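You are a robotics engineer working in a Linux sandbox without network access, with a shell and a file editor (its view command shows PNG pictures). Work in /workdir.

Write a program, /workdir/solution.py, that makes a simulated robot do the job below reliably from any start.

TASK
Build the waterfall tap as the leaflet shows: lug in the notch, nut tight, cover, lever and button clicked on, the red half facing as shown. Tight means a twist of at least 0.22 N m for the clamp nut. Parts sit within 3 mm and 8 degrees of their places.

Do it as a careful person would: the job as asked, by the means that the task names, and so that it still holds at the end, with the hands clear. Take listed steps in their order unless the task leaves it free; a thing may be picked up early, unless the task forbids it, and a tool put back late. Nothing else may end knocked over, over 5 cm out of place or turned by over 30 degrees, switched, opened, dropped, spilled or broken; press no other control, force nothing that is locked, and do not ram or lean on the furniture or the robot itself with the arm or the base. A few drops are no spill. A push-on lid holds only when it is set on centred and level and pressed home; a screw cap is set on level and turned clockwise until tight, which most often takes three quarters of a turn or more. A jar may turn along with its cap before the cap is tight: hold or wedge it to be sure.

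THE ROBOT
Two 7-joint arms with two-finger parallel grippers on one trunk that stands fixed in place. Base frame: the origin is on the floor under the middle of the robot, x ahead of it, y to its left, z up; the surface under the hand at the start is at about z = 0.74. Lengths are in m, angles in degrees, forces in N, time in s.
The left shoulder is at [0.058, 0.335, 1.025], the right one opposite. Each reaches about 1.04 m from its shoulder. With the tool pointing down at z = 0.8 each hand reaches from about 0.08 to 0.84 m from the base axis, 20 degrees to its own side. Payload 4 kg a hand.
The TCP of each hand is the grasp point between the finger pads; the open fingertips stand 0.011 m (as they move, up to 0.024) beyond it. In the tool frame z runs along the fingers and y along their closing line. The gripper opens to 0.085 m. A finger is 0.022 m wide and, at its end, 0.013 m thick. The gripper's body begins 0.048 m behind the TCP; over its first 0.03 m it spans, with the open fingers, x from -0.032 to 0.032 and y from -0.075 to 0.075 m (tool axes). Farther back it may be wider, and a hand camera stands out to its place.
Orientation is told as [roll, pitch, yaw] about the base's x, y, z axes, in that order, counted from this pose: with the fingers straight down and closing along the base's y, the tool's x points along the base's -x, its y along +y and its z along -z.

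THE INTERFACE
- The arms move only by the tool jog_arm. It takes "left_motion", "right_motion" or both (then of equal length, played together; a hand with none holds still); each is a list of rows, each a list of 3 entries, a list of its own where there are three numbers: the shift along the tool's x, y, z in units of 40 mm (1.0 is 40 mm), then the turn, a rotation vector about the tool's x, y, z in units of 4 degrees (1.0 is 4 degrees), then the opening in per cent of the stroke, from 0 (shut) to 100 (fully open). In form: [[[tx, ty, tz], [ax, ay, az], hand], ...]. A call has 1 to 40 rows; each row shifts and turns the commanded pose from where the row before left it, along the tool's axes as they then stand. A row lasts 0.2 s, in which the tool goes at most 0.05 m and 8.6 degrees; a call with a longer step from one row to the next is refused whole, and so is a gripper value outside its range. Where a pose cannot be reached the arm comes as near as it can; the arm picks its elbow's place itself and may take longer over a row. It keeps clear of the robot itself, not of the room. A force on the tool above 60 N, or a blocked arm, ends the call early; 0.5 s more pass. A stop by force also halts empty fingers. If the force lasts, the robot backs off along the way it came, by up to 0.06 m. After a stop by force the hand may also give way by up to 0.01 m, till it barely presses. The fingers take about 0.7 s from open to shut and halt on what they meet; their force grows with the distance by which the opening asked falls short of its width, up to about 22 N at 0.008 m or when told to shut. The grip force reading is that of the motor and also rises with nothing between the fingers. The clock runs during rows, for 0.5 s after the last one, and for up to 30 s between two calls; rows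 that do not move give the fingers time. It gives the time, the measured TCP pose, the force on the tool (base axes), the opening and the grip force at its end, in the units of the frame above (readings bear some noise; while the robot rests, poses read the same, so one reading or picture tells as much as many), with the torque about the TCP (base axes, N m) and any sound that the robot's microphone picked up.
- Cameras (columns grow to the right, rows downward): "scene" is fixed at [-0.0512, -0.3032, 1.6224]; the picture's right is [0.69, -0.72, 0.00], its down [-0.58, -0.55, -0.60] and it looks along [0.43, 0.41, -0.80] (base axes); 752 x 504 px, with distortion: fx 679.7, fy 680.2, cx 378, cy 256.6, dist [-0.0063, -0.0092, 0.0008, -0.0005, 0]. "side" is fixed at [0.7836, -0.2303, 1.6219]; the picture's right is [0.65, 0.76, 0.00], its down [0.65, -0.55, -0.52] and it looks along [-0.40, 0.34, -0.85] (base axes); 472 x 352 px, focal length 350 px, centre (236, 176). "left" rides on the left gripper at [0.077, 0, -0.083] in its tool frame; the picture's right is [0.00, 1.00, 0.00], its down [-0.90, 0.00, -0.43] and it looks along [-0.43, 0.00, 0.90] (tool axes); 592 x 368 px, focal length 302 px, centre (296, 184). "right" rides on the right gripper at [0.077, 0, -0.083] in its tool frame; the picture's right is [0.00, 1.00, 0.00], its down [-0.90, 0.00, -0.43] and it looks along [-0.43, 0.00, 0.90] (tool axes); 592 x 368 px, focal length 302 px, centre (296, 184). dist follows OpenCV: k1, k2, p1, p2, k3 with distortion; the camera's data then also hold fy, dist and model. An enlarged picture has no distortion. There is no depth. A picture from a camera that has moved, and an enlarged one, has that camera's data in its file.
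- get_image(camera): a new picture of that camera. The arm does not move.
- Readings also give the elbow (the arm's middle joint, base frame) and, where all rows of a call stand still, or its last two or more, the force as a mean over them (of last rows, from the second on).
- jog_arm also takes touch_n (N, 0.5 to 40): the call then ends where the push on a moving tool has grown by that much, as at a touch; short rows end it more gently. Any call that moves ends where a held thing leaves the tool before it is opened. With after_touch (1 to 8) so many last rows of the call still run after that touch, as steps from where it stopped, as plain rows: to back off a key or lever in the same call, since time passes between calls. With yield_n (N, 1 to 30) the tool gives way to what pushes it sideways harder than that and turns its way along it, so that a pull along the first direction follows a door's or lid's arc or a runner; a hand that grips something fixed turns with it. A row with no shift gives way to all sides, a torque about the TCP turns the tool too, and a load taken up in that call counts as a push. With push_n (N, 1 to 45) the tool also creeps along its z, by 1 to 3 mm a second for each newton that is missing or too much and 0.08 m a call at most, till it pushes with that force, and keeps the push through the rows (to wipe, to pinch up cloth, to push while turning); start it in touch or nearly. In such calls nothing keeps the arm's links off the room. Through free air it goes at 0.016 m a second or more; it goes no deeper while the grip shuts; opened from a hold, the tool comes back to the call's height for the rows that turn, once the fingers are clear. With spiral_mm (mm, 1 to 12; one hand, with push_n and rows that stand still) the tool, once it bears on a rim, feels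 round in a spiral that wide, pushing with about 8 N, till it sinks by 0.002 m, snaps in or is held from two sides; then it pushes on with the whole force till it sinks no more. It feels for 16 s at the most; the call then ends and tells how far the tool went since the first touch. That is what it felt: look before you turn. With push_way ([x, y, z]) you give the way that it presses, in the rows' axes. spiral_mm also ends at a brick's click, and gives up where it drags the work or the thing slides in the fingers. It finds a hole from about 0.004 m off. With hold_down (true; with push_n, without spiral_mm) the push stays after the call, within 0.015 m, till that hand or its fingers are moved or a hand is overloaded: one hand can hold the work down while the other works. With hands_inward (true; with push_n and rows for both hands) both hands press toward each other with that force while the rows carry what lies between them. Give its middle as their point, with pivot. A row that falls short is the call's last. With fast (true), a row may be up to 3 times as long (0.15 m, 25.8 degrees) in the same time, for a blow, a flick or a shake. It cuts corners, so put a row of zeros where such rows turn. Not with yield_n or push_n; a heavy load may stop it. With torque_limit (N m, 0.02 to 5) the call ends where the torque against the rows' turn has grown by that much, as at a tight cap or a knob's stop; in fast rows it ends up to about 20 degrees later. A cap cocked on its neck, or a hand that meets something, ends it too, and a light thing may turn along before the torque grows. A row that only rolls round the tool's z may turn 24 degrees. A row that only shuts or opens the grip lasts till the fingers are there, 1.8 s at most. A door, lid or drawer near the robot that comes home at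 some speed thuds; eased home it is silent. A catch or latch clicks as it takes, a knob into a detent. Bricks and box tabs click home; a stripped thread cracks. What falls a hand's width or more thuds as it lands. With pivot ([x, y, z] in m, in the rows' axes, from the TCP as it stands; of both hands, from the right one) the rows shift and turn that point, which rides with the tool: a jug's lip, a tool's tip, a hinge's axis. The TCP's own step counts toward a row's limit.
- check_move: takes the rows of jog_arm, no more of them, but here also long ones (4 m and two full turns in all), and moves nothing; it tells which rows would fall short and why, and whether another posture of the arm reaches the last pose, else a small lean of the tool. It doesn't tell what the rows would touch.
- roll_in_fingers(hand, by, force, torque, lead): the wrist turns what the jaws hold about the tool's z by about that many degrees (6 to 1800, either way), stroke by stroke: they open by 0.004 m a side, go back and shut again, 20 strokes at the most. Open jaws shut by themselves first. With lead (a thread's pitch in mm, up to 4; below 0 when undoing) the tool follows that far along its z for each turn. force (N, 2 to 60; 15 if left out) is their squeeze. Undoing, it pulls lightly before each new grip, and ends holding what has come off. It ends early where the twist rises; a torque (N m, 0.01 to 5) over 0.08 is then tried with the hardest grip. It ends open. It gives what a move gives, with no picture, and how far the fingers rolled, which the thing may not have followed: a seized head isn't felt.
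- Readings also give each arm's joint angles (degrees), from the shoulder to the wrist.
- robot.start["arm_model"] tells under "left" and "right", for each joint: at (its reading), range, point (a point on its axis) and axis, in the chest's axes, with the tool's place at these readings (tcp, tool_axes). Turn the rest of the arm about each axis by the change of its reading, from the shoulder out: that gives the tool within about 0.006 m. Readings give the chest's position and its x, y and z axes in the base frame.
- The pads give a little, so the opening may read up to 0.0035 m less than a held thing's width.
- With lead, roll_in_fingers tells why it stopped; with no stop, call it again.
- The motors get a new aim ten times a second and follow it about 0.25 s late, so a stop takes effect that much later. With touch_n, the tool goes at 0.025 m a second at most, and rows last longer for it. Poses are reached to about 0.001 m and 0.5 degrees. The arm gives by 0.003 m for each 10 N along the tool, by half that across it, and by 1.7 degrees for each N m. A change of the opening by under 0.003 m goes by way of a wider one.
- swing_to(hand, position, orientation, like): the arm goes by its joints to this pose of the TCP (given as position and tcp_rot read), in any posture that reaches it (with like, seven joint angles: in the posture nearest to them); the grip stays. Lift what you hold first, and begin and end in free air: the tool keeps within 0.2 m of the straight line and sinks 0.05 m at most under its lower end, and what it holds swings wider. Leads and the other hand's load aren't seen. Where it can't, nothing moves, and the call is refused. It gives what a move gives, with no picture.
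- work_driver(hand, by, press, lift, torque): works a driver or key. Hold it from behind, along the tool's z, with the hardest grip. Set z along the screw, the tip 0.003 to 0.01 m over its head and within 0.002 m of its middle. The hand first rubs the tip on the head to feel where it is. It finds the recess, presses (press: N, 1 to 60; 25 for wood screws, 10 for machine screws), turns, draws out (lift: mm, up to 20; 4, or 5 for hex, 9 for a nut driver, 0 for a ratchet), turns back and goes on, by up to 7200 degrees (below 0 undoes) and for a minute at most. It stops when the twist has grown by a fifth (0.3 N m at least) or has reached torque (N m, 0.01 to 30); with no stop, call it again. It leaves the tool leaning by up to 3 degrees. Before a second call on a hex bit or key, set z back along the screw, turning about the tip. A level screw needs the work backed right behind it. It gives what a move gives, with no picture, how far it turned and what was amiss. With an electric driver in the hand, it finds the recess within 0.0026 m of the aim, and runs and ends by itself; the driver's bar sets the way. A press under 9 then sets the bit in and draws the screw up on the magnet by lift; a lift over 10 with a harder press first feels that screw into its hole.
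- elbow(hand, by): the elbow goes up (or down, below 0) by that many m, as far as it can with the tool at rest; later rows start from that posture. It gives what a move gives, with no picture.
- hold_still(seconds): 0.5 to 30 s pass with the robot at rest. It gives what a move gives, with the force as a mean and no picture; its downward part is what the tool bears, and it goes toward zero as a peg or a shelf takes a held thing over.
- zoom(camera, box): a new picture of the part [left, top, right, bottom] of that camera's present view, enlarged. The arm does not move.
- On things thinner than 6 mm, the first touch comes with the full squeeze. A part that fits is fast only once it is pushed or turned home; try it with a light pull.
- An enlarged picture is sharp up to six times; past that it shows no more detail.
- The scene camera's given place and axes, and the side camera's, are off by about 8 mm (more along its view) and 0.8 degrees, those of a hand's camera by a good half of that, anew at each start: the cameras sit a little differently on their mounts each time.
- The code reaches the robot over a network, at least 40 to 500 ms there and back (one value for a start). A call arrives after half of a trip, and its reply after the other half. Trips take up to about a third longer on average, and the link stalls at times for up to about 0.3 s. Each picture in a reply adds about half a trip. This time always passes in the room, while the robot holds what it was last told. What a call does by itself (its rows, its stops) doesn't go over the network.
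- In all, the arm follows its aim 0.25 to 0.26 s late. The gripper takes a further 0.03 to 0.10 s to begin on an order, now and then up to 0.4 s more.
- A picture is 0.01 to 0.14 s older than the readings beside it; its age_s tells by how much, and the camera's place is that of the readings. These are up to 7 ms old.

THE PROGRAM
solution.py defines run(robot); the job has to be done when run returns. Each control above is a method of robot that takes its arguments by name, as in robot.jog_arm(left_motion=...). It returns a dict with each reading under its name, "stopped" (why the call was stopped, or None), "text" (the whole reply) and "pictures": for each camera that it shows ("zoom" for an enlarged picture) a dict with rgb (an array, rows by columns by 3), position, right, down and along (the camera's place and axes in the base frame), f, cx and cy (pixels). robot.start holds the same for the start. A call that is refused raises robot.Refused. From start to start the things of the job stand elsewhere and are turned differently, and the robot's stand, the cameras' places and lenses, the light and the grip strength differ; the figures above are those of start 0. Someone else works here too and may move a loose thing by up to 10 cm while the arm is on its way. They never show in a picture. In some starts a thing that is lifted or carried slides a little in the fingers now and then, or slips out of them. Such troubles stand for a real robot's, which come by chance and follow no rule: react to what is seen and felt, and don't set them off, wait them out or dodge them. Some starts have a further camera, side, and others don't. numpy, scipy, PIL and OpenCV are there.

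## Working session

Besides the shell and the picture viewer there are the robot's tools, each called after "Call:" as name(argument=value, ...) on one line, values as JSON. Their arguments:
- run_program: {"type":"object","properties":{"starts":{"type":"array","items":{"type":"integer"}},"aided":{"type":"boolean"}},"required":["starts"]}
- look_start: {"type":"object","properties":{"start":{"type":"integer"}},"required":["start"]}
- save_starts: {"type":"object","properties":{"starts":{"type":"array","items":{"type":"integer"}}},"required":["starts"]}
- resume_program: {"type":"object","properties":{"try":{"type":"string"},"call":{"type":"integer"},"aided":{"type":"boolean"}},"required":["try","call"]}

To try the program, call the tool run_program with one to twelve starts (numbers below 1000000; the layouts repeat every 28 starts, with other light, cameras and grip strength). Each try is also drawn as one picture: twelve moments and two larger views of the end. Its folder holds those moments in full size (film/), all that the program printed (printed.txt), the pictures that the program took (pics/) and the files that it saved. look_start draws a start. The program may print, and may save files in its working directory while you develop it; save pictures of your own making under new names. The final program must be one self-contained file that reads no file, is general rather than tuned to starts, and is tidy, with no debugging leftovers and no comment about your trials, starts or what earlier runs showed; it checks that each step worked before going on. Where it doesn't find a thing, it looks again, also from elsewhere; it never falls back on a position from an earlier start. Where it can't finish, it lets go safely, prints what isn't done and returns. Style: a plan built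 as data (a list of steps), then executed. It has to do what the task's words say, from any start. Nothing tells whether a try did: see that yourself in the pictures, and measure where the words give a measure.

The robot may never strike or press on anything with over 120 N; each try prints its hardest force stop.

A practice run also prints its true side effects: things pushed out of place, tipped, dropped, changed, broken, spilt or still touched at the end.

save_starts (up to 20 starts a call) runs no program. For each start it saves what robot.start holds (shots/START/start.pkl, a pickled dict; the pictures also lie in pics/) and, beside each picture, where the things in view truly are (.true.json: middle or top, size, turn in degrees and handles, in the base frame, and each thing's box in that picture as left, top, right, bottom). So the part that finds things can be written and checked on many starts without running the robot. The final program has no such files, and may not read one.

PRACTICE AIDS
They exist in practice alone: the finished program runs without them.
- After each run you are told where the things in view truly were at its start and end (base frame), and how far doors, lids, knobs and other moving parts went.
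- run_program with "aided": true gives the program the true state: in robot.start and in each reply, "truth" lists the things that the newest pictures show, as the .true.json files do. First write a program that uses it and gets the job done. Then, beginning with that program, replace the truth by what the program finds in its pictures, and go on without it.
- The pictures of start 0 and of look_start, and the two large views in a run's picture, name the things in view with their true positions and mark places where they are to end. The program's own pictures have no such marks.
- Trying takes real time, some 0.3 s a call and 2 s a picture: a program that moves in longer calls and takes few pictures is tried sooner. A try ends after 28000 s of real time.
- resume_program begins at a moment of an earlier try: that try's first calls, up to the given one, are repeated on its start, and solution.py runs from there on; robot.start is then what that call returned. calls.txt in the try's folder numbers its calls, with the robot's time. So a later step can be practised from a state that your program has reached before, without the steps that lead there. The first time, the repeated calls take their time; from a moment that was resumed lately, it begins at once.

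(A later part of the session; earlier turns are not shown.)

```bash
cd /workdir; cat src/d_parts.py
```

```text
# ---------------------------------------------------------------- the parts and how to hold them

Hold = namedtuple('Hold', 'width band spins axes catch', defaults=[pose(), np.inf])
Hold.__doc__ = """The fingers shut to `width` on a band of heights, at any of these turns about z.
Heights and turns are told in `axes`, a pose in the part's frame.
A part that slides off the band may still hang in the fingers by a piece of the width `catch`."""

Rest = namedtuple('Rest', 'solids yaws match holds tilt pose', defaults=[(), 0, pose()])
Rest.__doc__ = """A way in which a thing rests on the table, with its z `tilt` degrees off the vertical.
It is sought at these yaws and counts as found from a likeness of `match`.
A fallen part is handed over from its first hold; the others serve to move it aside."""

Seat = namedtuple('Seat', 'poses entry clicks keyed short', defaults=[False, False, 0.0])
Seat.__doc__ = """Poses in which a part may be let go, `short` of the bottom; it first meets the seat `entry` higher.
On a keyed seat it matters which way the part faces."""

Move = namedtuple('Move', 'cost arm hold opening pick goal seat')
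Move.__doc__ = """The tool takes the pose `pick` in the part's frame, and brings the part to the pose `goal`."""

ALL_ROUND = range(0, 360, 15)
FINE_YAWS, COARSE_YAWS = range(0, 360, 6), range(0, 360, 12)
LEVEL, CROSSWISE, ASLANT = (0, 180), (90, 270), (25, 155, 205, 335)


def tilted(tilt, middle, height):
    """A part tilted about its y, with the point `middle` of its axis this high over the origin."""
    return pose(height * Z, tilt * Y) @ pose(-middle * Z)


def on_tap(at, yaws):
    """Poses in the tap's frame."""
    return [pose(at, yaw * Z) for yaw in yaws]


# Each thing's upright rest comes first. The things are sought in this order, the easiest first.
RESTS = {
    'nut': [
        Rest(NUT, [0], 0.76, [Hold(44.6, (4, 15), ALL_ROUND)]),
        Rest(FALLEN_NUT, [0], 0.76, [Hold(44.6, (0, 12), ALL_ROUND)], 180, tilted(180, 16.1, 0)),
        Rest(NUT_ON_ITS_RIM, FINE_YAWS, 0.6, [Hold(44.6, (0, 12), LEVEL)], 90, tilted(90, 8, 22.5)),
    ],
    'lever': [
        Rest(LEVER, FINE_YAWS, 0.46, [Hold(44, (5, 22), LEVEL + ASLANT), Hold(44, (13, 22), LEVEL + ASLANT)]),
        Rest(FALLEN_LEVER, FINE_YAWS, 0.5, [Hold(44, (0, 10), LEVEL + ASLANT)], 180, tilted(180, 24.1, 0)),
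        *(Rest(solids, FINE_YAWS, 0.46, [Hold(6.8, (-6, 11), LEVEL, pose((50, 0, 20.4), -90 * up * X))],
               90, pose(22 * Z, 9.4 * Y) @ pose(turn=90 * up * X) @ pose(-12 * Z))
          for up, solids in LEVER_ON_ITS_SIDE.items()),
    ],
    'stand': [
        Rest(STAND, [0], 0.5),
    ],
    'cover': [
        Rest(COVER, [0], 0.48, [Hold(50, (4, 16), ALL_ROUND)]),
        Rest(FALLEN_COVER, [0], 0.5, [Hold(50, (0, 12), ALL_ROUND)], 180, tilted(180, 24.7, 0)),
        Rest(COVER_ON_ITS_RIM, FINE_YAWS, 0.53, [Hold(50, (0, 12), LEVEL)], 90, tilted(90, 8, 25.3)),
    ],
    'cartridge': [
        Rest(CARTRIDGE, COARSE_YAWS, 0.48, [Hold(21, (44, 57), ALL_ROUND, catch=9)]),
        Rest(FALLEN_CARTRIDGE, FINE_YAWS, 0.5, [Hold(30, (4, 28), LEVEL), Hold(30, (4, 28), ASLANT)],
             90, tilted(90, 25, 15)),
    ],
    'button': [
        Rest(BUTTON, COARSE_YAWS, 0.44, [Hold(19, (7, 14), ALL_ROUND)]),
        Rest(FALLEN_BUTTON, COARSE_YAWS, 0.53, [], 65, tilted(65, 0, 6)),
        Rest(FALLEN_BUTTON, COARSE_YAWS, 0.53,
             [Hold(13.2, (0, 5), LEVEL), Hold(14.8, (-5, 5), CROSSWISE, pose(7.4 * Z, -90 * Y))],
             90, tilted(90, 8, 9.5)),
        Rest(FALLEN_BUTTON, [0], 0.56, [Hold(13.2, (0, 5), ALL_ROUND)], 180, tilted(180, 14.8, 0)),
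    ],
    'comb': [
        Rest(COMB, range(0, 180, 10), 0.46, [Hold(12, (16, 27), CROSSWISE), Hold(32, (16.5, 27), LEVEL)]),
        Rest(FALLEN_COMB, FINE_YAWS, 0.56,
             [Hold(32, (0, 13), LEVEL), Hold(27, (-3.5, 6), CROSSWISE, pose(13.5 * Z, -90 * Y))],
             90, tilted(90, 13.5, 6)),
        Rest(FALLEN_COMB, FINE_YAWS, 0.45, [Hold(12, (0, 13), CROSSWISE)],
             90, tilted(90, 13.5, 16) @ pose(turn=90 * Z)),
        Rest(FALLEN_COMB, range(0, 180, 6), 0.56, [Hold(32, (0, 13), LEVEL)], 180, tilted(180, 27, 0)),
    ],
    'rod': [
        Rest(ROD, [0], 0.45, [Hold(14, (77, 90), ALL_ROUND)]),
        Rest(FALLEN_ROD, range(0, 360, 3), 0.37,
             [Hold(6, (44, 66), LEVEL), Hold(14, (77, 88), LEVEL), Hold(6, (18, 40), LEVEL)],
             90, tilted(87, 50, 5.6)),
    ],
}
SEATS = {
    'comb': Seat(on_tap((75, 0, 62), LEVEL), 14),
    'cartridge': Seat(on_tap(76 * Z, [0]), 40, keyed=True),
    'nut': Seat(on_tap(111 * Z, ALL_ROUND), 10),
    'cover': Seat(on_tap(104 * Z, ALL_ROUND), 18, clicks=True),
    'lever': Seat(on_tap(133 * Z, [0]), 15, clicks=True, keyed=True),
    'button': Seat(on_tap(151 * Z, [0]), 6, clicks=True, keyed=True),
    'rod': Seat(on_tap((-42, 0, 14), ALL_ROUND), 39),
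}
MAY_SWING = ('lever', 'rod')
ROD_IN_STAND = pose(4 * Z)
ROD_RELEASES = (0.0, 20.0, 28.0)
NUT_TRAVEL, NUT_PITCH, NUT_TORQUE = 6.0, 1.5, 0.3
PAD_HALF_WIDTH = 11.0
FINGER_PLAYS = (16.0, 8.0)
PITCHES = (0, 12, 24, 32, 42, 52, 90, 102, 114, 126, 138, 156, 168, 180)
OVERLAPS = (-13, -10, -7, -4, -3, -1, 2, 4, 6, 8, 11, 14, 17)
MOST_LEAN = 52
HOVER = 70.0
TABLE_CLEARANCE = 0.8
PAD_GIVE, GAP_TOLERANCE = 1.0, 4.0
LONG_SLIDE = 20.0


def table_rests(name):
    """The ways in which a thing can rest on the table; the rod stands only in its stand."""
    return RESTS[name][1:] if name == 'rod' else RESTS[name]


def grasps(hold, rest):
    """Tool poses, with their costs, on a part that rests so.
    The fingers close along its y, and a corner of the pads is at an end of the band."""
    reach, band = finger_reach(hold.width), np.outer(np.linspace(*hold.band, 25), Z)
    tilt = round(angle_between((rest.pose @ hold.axes)[:3, 2], Z) / 10) * 10
    for pitch, side, across in product(PITCHES, (1, -1), OVERLAPS):
        if abs(pitch - tilt) > MOST_LEAN or side < 0 and pitch in LEVEL:
            continue
        upper = 1 if pitch < 90 else -1
        corner = side * upper * PAD_HALF_WIDTH, 0, reach
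        grasp = tool_pose((-side * across, 0, hold.band[upper < 0]), 0, -side * pitch * Y) @ pose(np.negative(corner))
        x, _, z = carry(inverse(grasp), band).T
        covered = (np.abs(x) < PAD_HALF_WIDTH + 0.1) & (z < reach + 0.1)
        length = covered.mean() * np.ptp(hold.band)
        if length > 3.5 and (abs(x[covered].mean()) < 7 or 20 < pitch < 160):
            off_middle = abs(across + 10) / 4 if tilt == 90 else abs(x[covered].mean()) / (4 + abs(pitch - tilt) / 4)
            yield abs(pitch - tilt) / 10 + 2.5 * (1 - covered.mean()) + off_middle + 0.3 * (side * pitch > 0), grasp


def room_between(one, other):
    """The least distance between two hands that come to the same part, open or shut."""
    gaps = product((one.hold.width, one.opening), (other.hold.width, other.opening), (0, 20))
    return min(Body(hand_solids(gap), one.pick).distance(carry(other.pick @ pose(-back * Z), hand_skin(facing))).min()
               for gap, facing, back in gaps)


def meetings(give, take, spot):
    """Poses of a part at this spot in the air, with their costs, at which two hands hold it from either side."""
    axis = Rotation.align_vectors(give.pick[:3, 2] - take.pick[:3, 2], Z)[0].as_rotvec(degrees=True)
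    for slope, swing, roll in product((90, 65, 115, 45, 135), (0, 25, -25), range(0, 360, 30)):
        lean = -give.arm.outward * slope * heading(swing)
        place = tool_pose(spot, roll, lean) @ inverse(pose(take.pick[:3, 3], axis))
        tools = [(move.arm, place @ move.pick @ pose(-back * Z)) for move in (give, take) for back in (0, HOVER)]
        leans = np.array([angle_between(tool[:3, 2], -Z) for _, tool in tools])
        if leans.max() < 97:
            yield sum(arm.strain(tool) for arm, tool in tools) / 2 + np.ptp(leans) / 60 + abs(swing) / 50, place


def way_out(tool, lift):
    """From a grasp straight up by `lift`, then back along the fingers."""
    return [tool, raised(tool, lift), raised(tool, lift) @ pose(-HOVER * Z)]


@lru_cache
def hand_skin(gap):
    return np.vstack([Body(finger_solids(gap), pose()).skin(4), Body([PALM, *ARM_END], pose()).skin(10)])


class Clutter:
    """Everything that a hand must keep clear of, as points."""

    def __init__(self, bodies):
        self.bodies = bodies
        skins = [body.skin(12 if body.solids is LEAFLET else 4) for body in bodies]
        self.tree = cKDTree(np.vstack(skins))
        self.owners = np.repeat(np.arange(len(bodies)), [len(skin) for skin in skins])

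    def room(self, tool, hand):
        """The distance of the hand's skin from the nearest thing, up to 12 mm."""
        skin = carry(tool, hand)
        far, nearest = self.tree.query(skin, distance_upper_bound=14)
        near = far < min(14, far.min() + 4)
        return min([12, *(self.bodies[i].distance(skin[near]).min() for i in set(self.owners[nearest[near]]))])

    def crowding(self, tool, lift, opening, width):
        """A cost for the open hand's way to and from this pose, at which it shuts to this width;
        infinite where it would touch a thing or the table."""
        hand, (_, lifted, hover) = hand_skin(opening), way_out(tool, lift)
        way = [raised(tool, 6), lifted, lifted @ pose(-HOVER / 3 * Z), lifted @ pose(-HOVER / 1.5 * Z), hover]
        lowest = carry(tool, np.vstack([hand, hand_skin(width)]))[:, 2].min()
        if lowest < TABLE_CLEARANCE or self.room(tool, hand) < 0.7:
            return np.inf
        room = min(self.room(place, hand) for place in way)
        return np.inf if room < 2.5 else 4 * ramp(room, 6.5, 2.5) ** 2 + ramp(room, 12, 6)

    def hidden(self, points, tool):
        """The share of these points that the camera can't see from this tool pose."""
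        return 1 - in_sight(points, carry(tool, CAMERA_PLACE), self.bodies).mean()


class Load:
    """A part in the fingers. `held` is its pose in the tool's frame, `home` a pose at which it can be put back."""

    def __init__(self, name, rest, move, place, home):
        self.name, self.rest, self.move, self.home, self.arm = name, rest, move, home, move.arm
        self.held = self.taken = inverse(move.arm.tool) @ place
        self.slip = np.zeros(4)  # A shift across the fingers, one upward, and turns about the tool's x and y.

    @property
    def place(self):
        return self.arm.tool @ self.held

    @property
    def body(self):
        return Body(self.rest.solids, self.place)

    @property
    def firm(self):
        """Whether the fingers are on the band that they were meant to hold."""
        return abs(self.arm.gap + PAD_GIVE - self.move.hold.width) < GAP_TOLERANCE

    @property
    def lost(self):
        return self.arm.gap + PAD_GIVE < min(self.move.hold.width, self.move.hold.catch) - GAP_TOLERANCE

    def check(self):
        if not self.firm:
            raise Setback(f'the {self.name} has slipped')

    def tool_for(self, goal, above=0.0):
        return raised(goal, above) @ inverse(self.held)

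    def track(self, views, others):
        """Measures how the part lies in the fingers, in which it may slide down, swing or spin.
        The first view is the holding hand's own."""
        self.check()
        solids, tool = self.rest.solids, self.arm.tool
        pinch = carry(tool @ self.taken, np.mean(self.move.hold.band) * Z)
        swing = 16.0 if self.name in MAY_SWING else 0.0

        def model(slip):
            return pose(slip[0] * tool[:3, 1] + slip[1] * Z) @ about(pinch, tool[:3, :2] @ slip[2:]) @ tool @ self.taken

        slips = np.array(list(product(both_ways(1.5, 0.5), np.arange(-12, 1.3, 0.6), [0], both_ways(swing, 0.5))))
        changes = np.abs(slips - self.slip).sum(1)
        slips = slips[changes.argsort()]
        places = [model(slip) for slip in slips]
        scores = scan(views, solids, places, others) - 0.005 * np.sort(changes)
        if self.name == 'rod':  # Unlike a gap or a glint of its width, the rod has no edges right beside it.
            scores -= 0.4 * scan(views, BESIDE_ROD, places, others)
        self.slip = slips[scores.argmax()]
        seen = fit(views if swing else views[:1], solids, lambda change: model(self.slip + change),
                   (0.5, 0.5, 0.01 + swing / 60, 0.01 + swing / 16), others, slack=0.5, spacing=0.8)
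        if self.name == 'button':
            spin = pose(turn=(button_spin(views, seen, others) or 0) * Z)
            self.taken, seen = self.taken @ spin, seen @ spin
        show_load(self, views, seen, others, self.slip)  #DBG
        if likeness(views, Body(solids, seen), others) < 0.5 * self.rest.match:
            raise Setback(f'the {self.name} is not seen in the fingers')
        self.held = inverse(tool) @ seen
```

```bash
cd /workdir; sed -n 1,380p src/e_task.py
```

```text
# ---------------------------------------------------------------- the job

ATTEMPTS = 8
RELAYS = 4
ROOM_TO_THE_LEFT = 450.0
# Distance, twist of the wrist, slant in the picture, and the tool's lean toward the shoulder and aside.
CALIBRATION_VIEWS = [(270, -125, 17, 0, 0), (300, -60, 20, 22, 12), (390, 0, 14, 0, 0),
                     (290, 60, 28, 0, -16), (260, 125, 17, 0, 0), (400, 130, 22, 10, 24)]


class Job:
    """The robot at the table, and what it knows: `things` holds every thing where it was last seen,
    `rests` how it lay there, `load` what is being carried, and `tried` the tool poses used so far on each part."""

    def __init__(self, robot):
        self.robot = robot  #DBG
        self.arms = [Arm(robot, side) for side in ('left', 'right')]
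        self.things, self.rests = {}, {}
        self.parked, self.handled, self.clicked, self.fitted = set(), set(), set(), set()
        self.views, self.tried, self.load = [], [], None

    @property
    def tap(self):
        return self.things['tap'].pose

    def others(self, name=None):
        return [body for key, body in self.things.items() if key != name]

    def go(self, arm, goal):
        """Takes a hand, and what it holds, over the things on the table to a pose."""
        loaded = self.load is not None and self.load.arm is arm
        points = hand_skin(STROKE / 4)
        if loaded:
            points = np.vstack([points, Body(self.load.rest.solids, self.load.held).skin(8)])
        hang = max(-(points @ tool[2, :3]).min() for tool in (arm.aim, goal, STRAIGHT_DOWN))
        arm.travel(goal, hang + 22 + max(body.skin(10)[:, 2].max() for body in self.others('leaflet')), loaded)

    # Keeping the arms apart

    def partner(self, arm):
        return self.arms[arm is self.arms[0]]

    def parking(self, arm):
        at = np.array([260, min(self.tap[1, 3], 0) + 350 * arm.outward, 300])
        return tool_pose(at, arm.nearest_yaw(at, yaw_and_lean(arm.aim)[0]))

    def park(self, arm):
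        if arm not in self.parked:
            arm.travel(self.parking(arm), 260)
            self.parked.add(arm)

    def clear_hands(self):
        for arm in sorted(self.arms, key=lambda arm: arm.tool[2, 3]):
            self.park(arm)

    def use(self, arm):
        """Gets the other arm out of this one's way."""
        self.park(self.partner(arm))
        self.parked.discard(arm)
        return arm

    def effort(self, arm, way):
        """What it costs the arm to pass through these poses while the other one is parked."""
        strain = arm.strain(way[0])
        if strain == np.inf:
            return strain
        partner = self.partner(arm)
        return max([strain, *map(arm.strain, way[1:])]) + arm.nearness(way[-1], partner.bones(self.parking(partner)))

    # Finding things

    def survey(self, rows):
        """Pictures from above with both hands; a row gives x, the middle y, the hands' distance from it and height."""
        tag('survey')  #DBG
        self.parked.clear()
        views = []
        for x, y, spread, height in rows:
            for arm in sorted(self.arms, key=lambda arm: arm.outward * (arm.tool[1, 3] - y)):
                at = np.array([x, y + spread * arm.outward, 0])
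                arm.travel(sighting(at, height, 180, 25.5, -22 * Y), 230)
                views.append(arm.look())
        return views

    def survey_round_tap(self, offset=0.0):
        x, y = self.tap[:2, 3]
        return self.survey([(x + 80 + offset, y, 170 + 2 * offset, 390), (x - 90 + offset, y, 170 + 2 * offset, 350)])

    def find_tap(self):
        for row in ((490, 0, 160, 460), (600, 0, 200, 440), (400, 0, 200, 440)):
            self.views = self.survey([row])
            charts = (Chart([view], (525, 0), (275, 300), 135, 3.0) for view in self.views)
            score, place = max((chart.search(Body(TAP, pose()), range(150, 211, 6))[0] for chart in charts), key=first)
            note('tap', score, place)  #DBG
            if score > 0.17:
                self.things['tap'] = Body(TAP, place)
                self.views += self.survey_round_tap()
                return
        raise Setback('the tap is not in sight')

    def calibrate(self):
        """Measures the tap's place and both cameras' errors together, from six sides with each hand."""
        tag('cal')  #DBG
        target, views = carry(self.tap, (-5, 0, 35)), []
        for arm in self.arms:
            side = unit((self.use(arm).shoulder - target) * [1, 1, 0])
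            for distance, twist, slant, toward, aside in CALIBRATION_VIEWS:
                lean = toward * np.cross(Z, side) + aside * arm.outward * side
                arm.travel(arm.viewpoint(target, distance, twist * arm.outward, slant, lean), 190)
                views.append(arm.look(target, 85))

        def model(values):
            self.arms[0].mount[:], self.arms[1].mount[:] = values[4:10], values[10:]
            return pose(values[:3]) @ self.tap @ pose(turn=values[3] * Z)

        tap = Body(TAP, fit(views, TAP, model, [20, 20, 1, 5] + 2 * [8, 8, 8, 1, 1, 1], slack=16, spacing=1.2))
        note('cal', np.array([likeness([view], tap) for view in views]), tap.pose, self.arms[0].mount, self.arms[1].mount)  #DBG
        if likeness(views, tap) < 0.6:
            raise Setback('the pictures of the tap disagree')
        self.things['tap'] = tap
        self.arms[0].leftmost = self.tap[1, 3] + ROOM_TO_THE_LEFT

    def chart(self, views, middle, span, margin, cell, screens=()):
        return Chart(views, middle, span, margin, cell, [Body(TAP_BODY, self.tap), *screens])

    def find_leaflet(self):
        """The leaflet leans behind the tap; the hands must keep clear of it."""
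        chart = self.chart(self.views, carry(self.tap, (-210, 0, 0)), (140, 220), 220, 3.0)
        (score, foot), = chart.search(Body(LEAFLET_FOOT, pose()), np.arange(-30, 31, 1.5))
        note('leaflet', score, foot)  #DBG
        if score < 0.1:
            self.views = self.survey_round_tap(30)
            raise Setback('the leaflet is not in sight')
        self.things['leaflet'] = Body(LEAFLET, foot @ pose(turn=LEAFLET_LEAN * Y))

    def table_chart(self, views, *shown):
        """A chart of the table, without the things whose places are known, bar those to be shown."""
        known = [body for name, body in self.things.items() if name not in shown]
        return self.chart(views, self.tap[:3, 3] + 40 * X, (220, 500), 80, 2.0, known)

    def vacant(self, chart, name, floor):
        """The chart's cells at which a thing may rest on this floor: the table, or the tap's plate."""
        cells = np.dstack([chart.grid, np.full(chart.grid.shape[:2], floor + 12.0)])
        free = np.min([body.distance(cells) for body in self.others(name)], axis=0) > 4
        behind = carry(inverse(self.things['leaflet'].pose), cells)
        free &= (behind[..., 0] < 0) | (np.abs(behind[..., 1]) > 225)
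        return free & (Body(PLATE, self.tap).distance(cells - (floor + 5) * Z) < 0) if floor else free

    def look_round(self, body, others):
        """Two close views of a body, from different sides that leave it in plain sight."""
        middle, radius = body.ball()
        clutter, choices = Clutter(others), []
        for arm in self.arms:
            tools = [arm.viewpoint(middle, 260, twist, 18) for twist in range(-140, 141, 20)]
            costs = np.array([self.effort(arm, [tool]) for tool in tools]) + 0.08 * (arm in self.parked)
            choices.append((costs, tools, arm))
        costs, tools, arm = min(choices, key=lambda choice: np.sort(choice[0])[:8].mean())
        hand = hand_skin(self.use(arm).opening)
        costs += [6 * clutter.hidden(body.skin(6), tool) + 12 - clutter.room(tool, hand) for tool in tools]
        views = []
        for _ in range(2 if np.isfinite(costs).any() else 0):
            best = tools[np.argmin(costs + [abs(arm.twist(tool) - arm.twist(arm.aim)) / 300 for tool in tools])]
            self.go(arm, best)
            views.append(arm.look(middle, radius + 16))
            costs += [3 * ramp(angle_between(tool[:3, 0], best[:3, 0]), 130, 0) for tool in tools]
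        return views

    def measure(self, name, rest, views, place, slack):
        """How far the likeness of a thing that rests near this place passes its match, and the thing as seen."""
        others, middle = self.others(name), (place @ inverse(rest.pose))[:3, 3]

        def leaning(values):
            return place @ pose([*values[:2], 0]) @ about(15 * Z, [*values[2:], 0])

        def shifted(values):
            return pose([*values[:2], 0]) @ about(middle, values[2] * Z) @ place

        if name == 'rod' and not rest.tilt:
            model, spreads = leaning, (0.3, 0.3, 3, 3)
        else:
            model, spreads = shifted, (3, 3, 8 if len(rest.yaws) > 1 else 0.01)
        body = Body(rest.solids, fit(views, rest.solids, model, spreads, others, slack, spacing=1.0))
        score = likeness(views, body, others)
        show_measure(name, views, body, others, score)  #DBG
        overlap = max(-other.distance(body.skin(3)).min() for other in others)
        return score - rest.match - ramp(overlap, 2.5, 5), body

    def identify(self, name, rests, guess, floor=0.0):
        """Looks closely at a body's place and tells whether the thing lies there in any of these rests."""
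        views = self.look_round(guess, self.others(name))
        if not views:
            return False
        middle, span = (guess.ball()[0], 24) if rests[-1].tilt else (guess.pose[:3, 3], 12)
        chart, found = self.chart(views, middle, span, 80, 0.8), []
        for rest in rests:
            for yaws in np.array_split(rest.yaws, 4 if rest.tilt == 90 else 1):
                (_, place), = chart.search(Body(rest.solids, raised(rest.pose, floor)), yaws)
                found.append((*self.measure(name, rest, views, place, 2.0), rest))
        margin, body, rest = max(found, key=first)
        if margin > 0:
            self.things[name], self.rests[name] = body, rest
            if name == 'stand':
                self.see_rod(views)
        return margin > 0

    def see_rod(self, views):
        """Notes the rod, if these views show it upright in its stand."""
        rest = RESTS['rod'][0]
        margin, body = self.measure('rod', rest, views, self.things['stand'].pose @ ROD_IN_STAND, 5.0)
        if margin > 0:
            self.things['rod'], self.rests['rod'] = body, rest

    def locate(self, name, chart, rests, floor=0.0):
        """Looks closely at the likeliest places of a thing on the chart till one of them holds it."""
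        tag('find ' + name)  #DBG
        vacant, guesses, tried = self.vacant(chart, name, floor), [], []
        for rest in rests:
            found = chart.search(Body(rest.solids, raised(rest.pose, floor)), rest.yaws, vacant, count=3)
            guesses.append([Body(rest.solids, place) for _, place in found])
        for guess in chain(*zip(*guesses)):
            middle = guess.ball()[0][:2]
            if len(tried) < len(rests) + 2 and all(np.linalg.norm(middle - other) > 20 for other in tried):
                tried.append(middle)
                if self.identify(name, rests, guess, floor):
                    return True
        return False

    def find(self, name):
        """Seeks a thing in new pictures of the whole table, however it may lie, and then on its seat."""
        for offset in (0, 40, -30):
            views, rests = self.survey_round_tap(offset), table_rests(name)
            if name == 'rod':
                self.locate('stand', self.table_chart(views, 'stand'), RESTS['stand'])
            if (name in self.things or self.locate(name, self.table_chart(views), rests)
                    or self.locate(name, self.table_chart(views, 'tap'), rests, PLATE_HEIGHT)):
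                return
            if name in self.handled:
                self.check_seat(name)
                if name in self.things:
                    return
        raise Setback(f'the {name} is not in sight')

    def find_parts(self):
        chart = self.table_chart(self.views, 'tap')
        for name, rests in RESTS.items():
            if name not in self.things and (name == 'rod' or not self.locate(name, chart, rests[:1])):
                self.find(name)

    # Planning moves

    def seats_on_tap(self, name):
        """The part's seat; the rod may also be let go early, where the hand can't follow it down."""
        seat = SEATS[name]
        return [seat._replace(poses=[raised(self.tap @ place, short) for place in seat.poses],
                              entry=seat.entry - short, short=short)
                for short in (ROD_RELEASES if name == 'rod' else [0.0])]

    def seated(self, name, sunk=0.0):
        return Body(RESTS[name][0].solids, raised(self.tap @ SEATS[name].poses[0], -sunk))

    def seats_on_table(self, name, rest):
        """Poses in this rest at the clearest places on the table, those near the part first."""
        grid = product((-40, 0, 40), (-270, -220, -170, -120, 120, 170, 220, 270), [0])
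        spots = carry(self.tap, list(grid)) * [1, 1, 0]
        clearance = np.min([body.distance(spots + 10 * Z) for body in self.others(name)], axis=0)
        costs = np.linalg.norm(spots - self.things[name].pose[:3, 3], axis=1) / 6 - np.minimum(clearance, 110)
        return [Seat([pose(spot, yaw * Z) @ rest.pose for spot in pair for yaw in range(0, 360, 30)], 16.0)
                for pair in spots[np.argsort(costs)[:6]].reshape(-1, 2, 3)]

    def lift(self, name, place):
        """How far a part must rise from this place before it is free."""
        sunk = place[2, 2] > 0.9 and (name == 'rod' or place[2, 3] > 2 * PLATE_HEIGHT)
        return SEATS[name].entry + 4.0 if sunk else 16.0

    def repeats(self, name, arm, tool):
        """How often the arm has been at about this pose with this part; what failed once may well fail again."""
        changes = [inverse(tool) @ other for part, by, other in self.tried if part == name and by is arm]
        return sum(np.linalg.norm(change[:3, 3]) < 12 and np.linalg.norm(turn_of(change)) < 20 for change in changes)

    def plan_move(self, name, rest, place, seats, arms):
        """The best arm and grasp with which to take a part from a place, or from the air if that is None,
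        to the first of these seats that can be reached; None if there is none."""
        clutter, known = Clutter(self.others(name)), {}

        def costs_at(tool, lift, gaps, watched):
            """The cost for each arm of a visit to this pose, with the fingers going between these gaps."""
            key = *gaps, *np.round(tool[:3], 2).flat
            if key not in known:
                way = way_out(tool, lift)
                upright = angle_between(tool[:3, 2], -Z) < MOST_LEAN + 3
                costs = np.array([self.effort(arm, way) if upright else np.inf for arm in arms])
                if costs.min() < np.inf:
                    costs += clutter.crowding(tool, lift, *gaps)
                    costs += [2 * self.repeats(name, arm, tool) for arm in arms]
                if costs.min() < np.inf and watched:
                    costs += 6 * clutter.hidden(thinned(Body(rest.solids, place).skin(4), 40), way[-1])
                known[key] = costs
            return known[key]

        options = sorted(((cost + rank + (FINGER_PLAYS[0] - play) / 4, hold, hold.width + play, grasp)
                          for rank, hold in enumerate(rest.holds) for cost, grasp in grasps(hold, rest)
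                          for play in FINGER_PLAYS), key=first)
        best = Move(np.inf, *[None] * 6)
        for seat, (cost, hold, opening, grasp) in product(seats, options):
            if best.arm and (seat is not best.seat or cost + 2.5 > best.cost):
                break
            picks, gaps = [hold.axes @ pose(turn=spin * Z) @ grasp for spin in hold.spins], (opening, hold.width)
            for pick in picks:
                if place is None:
                    taking = cost + np.ones(len(arms))
                else:
                    taking = cost + costs_at(place @ pick, self.lift(name, place), gaps, watched=True)
                for goal in seat.poses if taking.min() + 1 < best.cost else ():
                    put = goal @ (pick if seat.keyed else picks[0])
                    totals = taking + costs_at(put, seat.entry, gaps, watched=False)
                    if totals.min() < best.cost:
                        best = Move(totals.min(), arms[totals.argmin()], hold, opening, pick, put @ inverse(pick), seat)
        show_move(name, place, best)  #DBG
        return best if best.arm else None

    def plan_handover(self, name, rest, seats):
        """The best way for one hand to pick a part up and for the other to take it on to a seat in this rest:
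        both hands' moves and the part's pose as they meet; None if there is none."""
        place, lying, plans = self.things[name].pose, self.rests[name], []
        spot = np.array([self.tap[0, 3], min(self.tap[1, 3], 0) - 90, 300])
        lying = lying._replace(holds=lying.holds[:1])
        for giver in self.arms:
            give = self.plan_move(name, lying, place, [Seat([place], 16.0, keyed=True)], [giver])
            for hold in rest.holds if give else ():
                onward = self.plan_move(name, rest._replace(holds=[hold]), None, seats, [self.partner(giver)])
                for spin in hold.spins if onward else ():
                    turn = pose(turn=(spin - hold.spins[0]) * Z)
                    take = onward._replace(pick=turn @ onward.pick, goal=onward.goal @ inverse(turn))
                    room = room_between(give, take)
                    if room > 1:
                        cost = give.cost + take.cost + 3 * ramp(room, 6, 1)
                        plans += [(cost + effort, give, take, meeting)
                                  for effort, meeting in meetings(give, take, spot) if effort < np.inf]
        show_handover(name, plans)  #DBG
        return min(plans, key=first)[1:] if plans else None

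    # Moving parts

    def reach(self, name, move):
        """Grips a part where the hand's own camera finds it."""
        tag('pick ' + name)  #DBG
        arm, rest, lift = self.use(move.arm), self.rests[name], self.lift(name, self.things[name].pose)
        arm.opening = move.opening
        self.tried += [(name, arm, place @ move.pick) for place in (self.things[name].pose, move.goal)]
        self.go(arm, way_out(self.things[name].pose @ move.pick, lift)[-1])
        expected = self.things.pop(name)
        margin, body = self.measure(name, rest, self.watch([arm], expected), expected.pose, 4.0)
        if margin < -0.05:
            raise Setback(f'the {name} is no longer where it was')
        at, lifted, _ = way_out(body.pose @ move.pick, lift)
        arm.move(lifted, stride=5.0, touch_n=GUARD_FORCE)
        arm.settle(at, finger_reach(move.hold.width) * Z)
        self.grip(name, rest, move, body.pose, body.pose)

    def pick_up(self, name, move):
        self.reach(name, move)
        _, lifted, hover = way_out(move.arm.aim, self.lift(name, self.load.home))
        move.arm.move(lifted, stride=4.0)
        move.arm.move(hover, stride=15.0)
        self.load.check()

    def grip(self, name, rest, move, place, home):
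        move.arm.set_opening(0)
        load = Load(name, rest, move, place, home)
        if not load.firm:
            print('GAP', move.arm.gap, move.hold.width, move.hold.band)  #DBG
            raise Setback(f'the fingers missed the {name}')
        self.load = load
        self.handled.add(name)

    def hand_over(self, name, rest, give, take, meeting):
        """Turns a fallen part upright by passing it from one hand to the other."""
        self.pick_up(name, give)
        tag('hand over ' + name)  #DBG
```

```bash
cd /workdir; sed -n 380,700p src/e_task.py
```

```text
        tag('hand over ' + name)  #DBG
        giver, taker = give.arm, take.arm
        giver.travel(self.load.tool_for(meeting), meeting[2, 3], loaded=True)
        place = self.load.place
        self.parked.discard(taker)
        taker.opening = take.opening
        taker.travel(place @ take.pick @ pose(-HOVER * Z), meeting[2, 3], loaded=True)
        show_meeting(self, taker, giver)  #DBG
        taker.settle(place @ take.pick, finger_reach(take.hold.width) * Z)
        self.grip(name, rest, take, place, self.things['stand'].pose @ ROD_IN_STAND if name == 'rod' else take.goal)
        show_meeting(self, taker, giver)  #DBG
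        giver.set_opening(give.opening)
        giver.move(giver.aim @ pose(-HOVER * Z), stride=8.0)
        self.park(giver)

    def take(self, name, rest, seats):
        """Takes a part up so that it can go to one of these seats in this rest; tells whether there was a way."""
        if abs(rest.tilt - self.rests[name].tilt) < 90:
            plan = self.plan_move(name, rest, self.things[name].pose, seats, self.arms)
            if plan:
                self.pick_up(name, plan)
        else:
            plan = self.plan_handover(name, rest, seats)
            if plan:
                self.hand_over(name, rest, *plan)
        return bool(plan)

    def set_down(self, goal, entry):
        """Carries the load to a pose at which it rests, and lets it go there."""
        load = self.load
        tag('set down ' + load.name)  #DBG
        above = entry if load.firm else entry + LONG_SLIDE
        self.go(self.use(load.arm), load.tool_for(goal, above + 20))
        load.arm.settle(load.tool_for(goal, above), load.held[:3, 3])
        load.arm.lower(above + 4, 3.0, stride=1.5)
        self.let_go(entry)

    def let_go(self, lift):
        move, self.load = self.load.move, None
        move.arm.set_opening(move.opening)
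        move.arm.move(*way_out(move.arm.aim, lift)[1:], stride=10.0)

    def put_aside(self, name):
        """Moves a part to a clear place on the table, standing it up if it can; tells whether there was a way."""
        for rest in (RESTS[name][0], self.rests[name]):
            if (rest.tilt or name != 'rod') and self.take(name, rest, self.seats_on_table(name, rest)):
                move = self.load.move
                self.set_down(move.goal, move.seat.entry)
                if not self.identify(name, table_rests(name), Body(rest.solids, move.goal)):
                    self.find(name)
                return True
        return False

    def relay(self, name):
        """Puts a part aside or, where no grasp reaches it, a loose one next to it."""
        skin = self.things[name].skin(4)
        loose = [part for part in SEATS if part in self.things and part not in self.fitted]
        gaps = {part: self.things[part].distance(skin).min() for part in loose}
        if not any(self.put_aside(part) for part in sorted(gaps, key=gaps.get) if gaps[part] < 80):
            raise Setback(f'no grasp reaches the {name}')

    # Fitting parts

    def post_witness(self):
        """Brings the free hand's camera to where it sees the load from the side; gives the arms that see it.
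        The shiny rod shows well only against the dark plate."""
        holder, body = self.load.arm, self.load.body
        arm, middle = self.partner(holder), body.ball()[0]
        hand, bones = hand_skin(arm.opening), holder.bones(holder.tool)
        holding = Body(hand_solids(holder.gap), holder.tool)
        clutter, skin = Clutter(self.others() + [holding]), thinned(body.skin(4), 60)
        if self.load.name == 'rod':
            skin = carry(body.pose, np.outer(np.arange(-12, 22, 3), Z))

        def cost(tool):
            effort = arm.strain(tool) + arm.nearness(tool, bones)
            if effort == np.inf or clutter.room(tool, hand) < 12 or holding.distance(carry(tool, hand)).min() < 40:
                return np.inf
            eye = carry(tool, CAMERA_PLACE)
            sight = unit(middle - eye)
            effort += 4 * clutter.hidden(skin, tool) + abs(sight @ holder.tool[:3, 0]) + 2 * abs(sight[2])
            if self.load.name == 'rod':
                backdrop = eye + (skin - eye) * (eye[2] - PLATE_HEIGHT / 2) / (eye[2] - skin[:, 2:])
                effort += 8 * (Body(PLATE, self.tap).distance(backdrop) > 0).mean()
            return effort

        tools = [sighting(middle, distance, side + 180, 22, lean * np.cross(Z, heading(side)))
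                 for side in arm.outward * np.arange(60, 151, 15) for lean in (12, 20, 30) for distance in (380, 450)]
        tools += [about(carry(tool, CAMERA_PLACE), -20 * Y) @ tool for tool in tools]
        costs = [cost(tool) for tool in tools]
        note('  witness', min(costs), np.argmin(costs), tools[np.argmin(costs)][:3, 3])  #DBG
        if min(costs) < np.inf:
            self.parked.discard(arm)
            with suppress(Setback):
                arm.travel(tools[np.argmin(costs)], 260)
                return [holder, arm]
        return [holder]

    @staticmethod
    def watch(arms, body):
        middle, radius = body.ball()
        return [arm.look(middle, radius + 10) for arm in arms]

    def track_load(self, watchers):
        arm = self.load.arm
        gripper = Body([*finger_solids(arm.gap), PALM], arm.tool)
        self.load.track(self.watch(watchers, self.load.body), [*self.others(), gripper])

    def insert(self):
        """Carries the load over its seat and feels it home; gives the arms that see it there."""
        load = self.load
        arm, goal, seat = load.arm, load.move.goal, load.move.seat
        tag('insert ' + load.name)  #DBG
        self.go(arm, load.tool_for(goal, seat.entry + 15))
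        watchers = self.post_witness()
        arm.clicked = False
        play = seat.entry - 5 if load.name == 'rod' else 3.5 if seat.clicks else 2.5

        def is_home():
            self.track_load(watchers)
            miss = carry(load.place, seat.entry * Z) - carry(goal, seat.entry * Z)
            show_insert(load, miss)  #DBG
            return miss[2] < play and np.linalg.norm(miss[:2]) < 5.5

        for _ in range(3):
            for _ in range(2 if load.name == 'rod' else 1):
                self.track_load(watchers)
                arm.settle(load.tool_for(goal, seat.entry + 3), load.held[:3, 3])
            for feel in range(1 if load.name == 'rod' else 3):
                if feel:
                    arm.jog([arm.aim] * 3, push_n=8, spiral_mm=3, push_way=(-arm.aim[2, :3]).tolist())
                arm.lower(load.place[2, 3] - goal[2, 3] + (0 if seat.short else 4), 4.0)
                if seat.clicks and arm.clicked or is_home() and (not seat.clicks or self.press_home(arm)):
                    return watchers
            arm.move(raised(arm.aim, goal[2, 3] + seat.entry + 12 - load.place[2, 3]), stride=4.0)
        raise Setback(f'the {load.name} does not go in')

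    @staticmethod
    def press_home(arm):
        """Presses on the load till it has clicked, and tells whether it has."""
        for force in (8.0, 14.0):
            arm.lower(10, force, stride=1.0)
            if arm.clicked:
                break
        return arm.clicked

    def inspect(self, name, home, views):
        """Seeks a part on or over its seat in these views, and notes it as fitted if it is home."""
        rest, seat, others = RESTS[name][0], SEATS[name], self.others(name)
        places = [raised(home.pose, by) for by in np.r_[0:seat.entry + 3:0.5, -0.5:-3:-0.5]]
        start = places[scan(views, rest.solids, places, others).argmax()]
        spreads = (0.5, 0.5, 1, *[3 if name == 'rod' else 0.3] * 2, 3 if seat.keyed else 0.01)
        place = fit(views, rest.solids, lambda values: start @ pose(values[:3], values[3:]), spreads, others, 1.5, 1.0)
        body = Body(rest.solids, place)
        show_seated(name, views, body, others, home.pose)  #DBG
        if likeness(views, body, others) > rest.match:
            if (name in self.clicked) if seat.clicks else (place[2, 3] < home.pose[2, 3] + 3):
                self.fitted.add(name)
            self.things[name], self.rests[name] = home if name in self.fitted else body, rest

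    def check_seat(self, name, watchers=(), sunk=0.0):
        """Tells whether a part is home, as these arms see it or else from two other sides."""
        tag('seated ' + name)  #DBG
        home = self.seated(name, sunk)
        self.fitted.discard(name)
        if watchers:
            self.inspect(name, home, self.watch(watchers, home))
        if name not in self.fitted:
            self.inspect(name, home, self.look_round(home, self.others(name)))
        return name in self.fitted

    def make_room(self, name, later):
        """Moves a later part aside if no hand could take it once this one is fitted."""
        if later not in self.things:
            self.find(later)
        now, self.things = self.things, {**self.things, name: self.seated(name)}
        move = self.plan_move(later, self.rests[later], now[later].pose, self.seats_on_tap(later), self.arms)
        self.things = now
        if not move:
            self.relay(later)

    def fetch(self, name):
        """Gets a part into a hand that can fit it. What has fallen over is first stood up on the table, bar the rod."""
        for _ in range(RELAYS):
            ready = name == 'rod' or not self.rests[name].tilt
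            if ready and self.take(name, RESTS[name][0], self.seats_on_tap(name)):
                return
            self.relay(name)
        raise Setback(f'no grasp takes the {name} to its seat')

    def fit_part(self, name):
        """Brings a part from wherever it is, in the hand or on the table, to its seat, and sees that it is home."""
        if self.load is None and name not in self.things:
            self.find(name)
        if name in self.fitted:
            return
        if self.load is None:
            self.fetch(name)
        watchers, move = self.insert(), self.load.move
        self.let_go(move.seat.entry)
        if move.arm.clicked:
            self.clicked.add(name)
        if not self.check_seat(name, watchers):
            raise Setback(f'the {name} is not on its seat')

    def tighten_nut(self):
        """Rolls the nut down till the twist rises to the torque, and sees that it has sunk by its travel."""
        tag('tighten')  #DBG
        nut, hold = self.things['nut'], RESTS['nut'][0].holds[0]
        at = carry(nut.pose, (hold.band[0] + finger_reach(hold.width)) * Z)
        arm = self.use(min(self.arms, key=lambda a: np.linalg.norm(a.shoulder - at) + 40 * (a in self.parked)))
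        tool = tool_pose(at, arm.easy_yaw(tool_pose(at, 0)))
        arm.opening = hold.width + FINGER_PLAYS[0]
        self.go(arm, raised(tool, 30))
        arm.settle(tool, 20 * Z)
        for _ in range(4):
            arm.read(arm.ask('roll_in_fingers', hand=arm.side, by=1800, force=22, torque=NUT_TORQUE, lead=NUT_PITCH))
            print(arm.reply['text'][:100].split('\n')[0], arm.reply['stopped'], arm.tool[:3, 3] - at)  #DBG
            tight = 'rose to the torque' in arm.reply['text']
            if tight:
                break
        arm.aim, arm.opening = arm.tool, arm.gap
        arm.move(raised(arm.aim, 70), stride=15.0)
        if not self.check_seat('nut', [arm], NUT_TRAVEL) or not tight:
            raise Setback('the nut is not tight')

    def face_button(self):
        """Looks at the red half and, if that faces aside, turns the button and clicks it in again."""
        home, others = self.seated('button'), self.others('button')
        for _ in range(3):
            self.fit_part('button')
            tag('face button')  #DBG
            spin = button_spin(self.look_round(home, others), home.pose, others)
            note('face', spin, versus('button', home.pose))  #DBG
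            if spin is None:
                raise Setback('the face of the button is not in sight')
            if abs(spin) < 5:
                return
            self.things['button'] = askew = Body(home.solids, home.pose @ pose(turn=spin * Z))
            move = self.plan_move('button', self.rests['button'], askew.pose, self.seats_on_tap('button'), self.arms)
            if not move:
                raise Setback('no grasp reaches the button')
            arm, turns = move.arm, [*np.linspace(0, spin, abs(spin) // 2), spin, spin]
            arm.clicked = True
            self.reach('button', move)
            arm.jog([about(self.load.home[:3, 3], -turn * Z) @ arm.aim for turn in turns], torque_limit=0.15)
            if arm.clicked:
                self.let_go(move.seat.entry)
                self.things['button'] = home
            if not arm.clicked:
                self.fitted.discard('button')
                self.clicked.discard('button')
        raise Setback('the red half faces aside')

    def recover(self, giving_up):
        """Brings the hands back to a state from which a step can begin. A part is put back, but the rod,
        for which that is as hard as fitting it, stays in the hand for the next attempt."""
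        tag('recover')  #DBG
        load = self.load
        if load:
            with suppress(Setback):
                load.arm.set_opening(0)
            if load.lost:
                self.load = None
        for arm in self.arms:
            if arm not in self.parked and not (self.load and arm is load.arm):
                with suppress(Setback):
                    arm.set_opening(max(arm.gap + FINGER_PLAYS[1], 20))
                    arm.move(*way_out(arm.aim, 16 if arm.tool[2, 3] < 230 else 0)[1:], stride=10.0)
        if self.load and (giving_up or load.name != 'rod' or load.rest.tilt):
            with suppress(Setback):
                self.set_down(load.home, self.lift(load.name, load.home))


# ---------------------------------------------------------------- the plan

Step = namedtuple('Step', 'title action arguments', defaults=[()])
PLAN = [
    Step('find the tap', Job.find_tap),
    Step('measure the tap and the cameras', Job.calibrate),
    Step('find the leaflet', Job.find_leaflet),
    Step('find the parts', Job.find_parts),
    Step('set the comb into the spout', Job.fit_part, ['comb']),
    Step('set the cartridge in, lug in the notch', Job.fit_part, ['cartridge']),
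    Step('set the nut on', Job.fit_part, ['nut']),
    Step('tighten the nut', Job.tighten_nut),
    Step('click the cover on', Job.fit_part, ['cover']),
    Step('keep the button within reach', Job.make_room, ['lever', 'button']),
    Step('click the lever on', Job.fit_part, ['lever']),
    Step('click the button in', Job.fit_part, ['button']),
    Step('face the red half to the left, as seen from the spout', Job.face_button),
    Step('set the rod into its guide', Job.fit_part, ['rod']),
    Step('take the hands clear', Job.clear_hands),
]


def perform(job, step):
    """Does one step, trying again after a setback, and tells whether it worked."""
    for attempt in range(1, ATTEMPTS + 1):
        try:
            step.action(job, *step.arguments)
            return True
        except (Setback, ValueError) as setback:
            print(f'Could not {step.title}: {setback}')
            job.recover(giving_up=attempt == ATTEMPTS)
            if 'not in sight' in str(setback) or 'no grasp' in str(setback): break  #DBG
    return False


def run(robot):
    job = Job(robot)
    DBG['job'] = job  #DBG
    for number, step in enumerate(PLAN):
        if not perform(job, step):
            with suppress(Setback):
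                job.clear_hands()
            print('Not done:', '; '.join(left.title for left in PLAN[number:]))
            return
```

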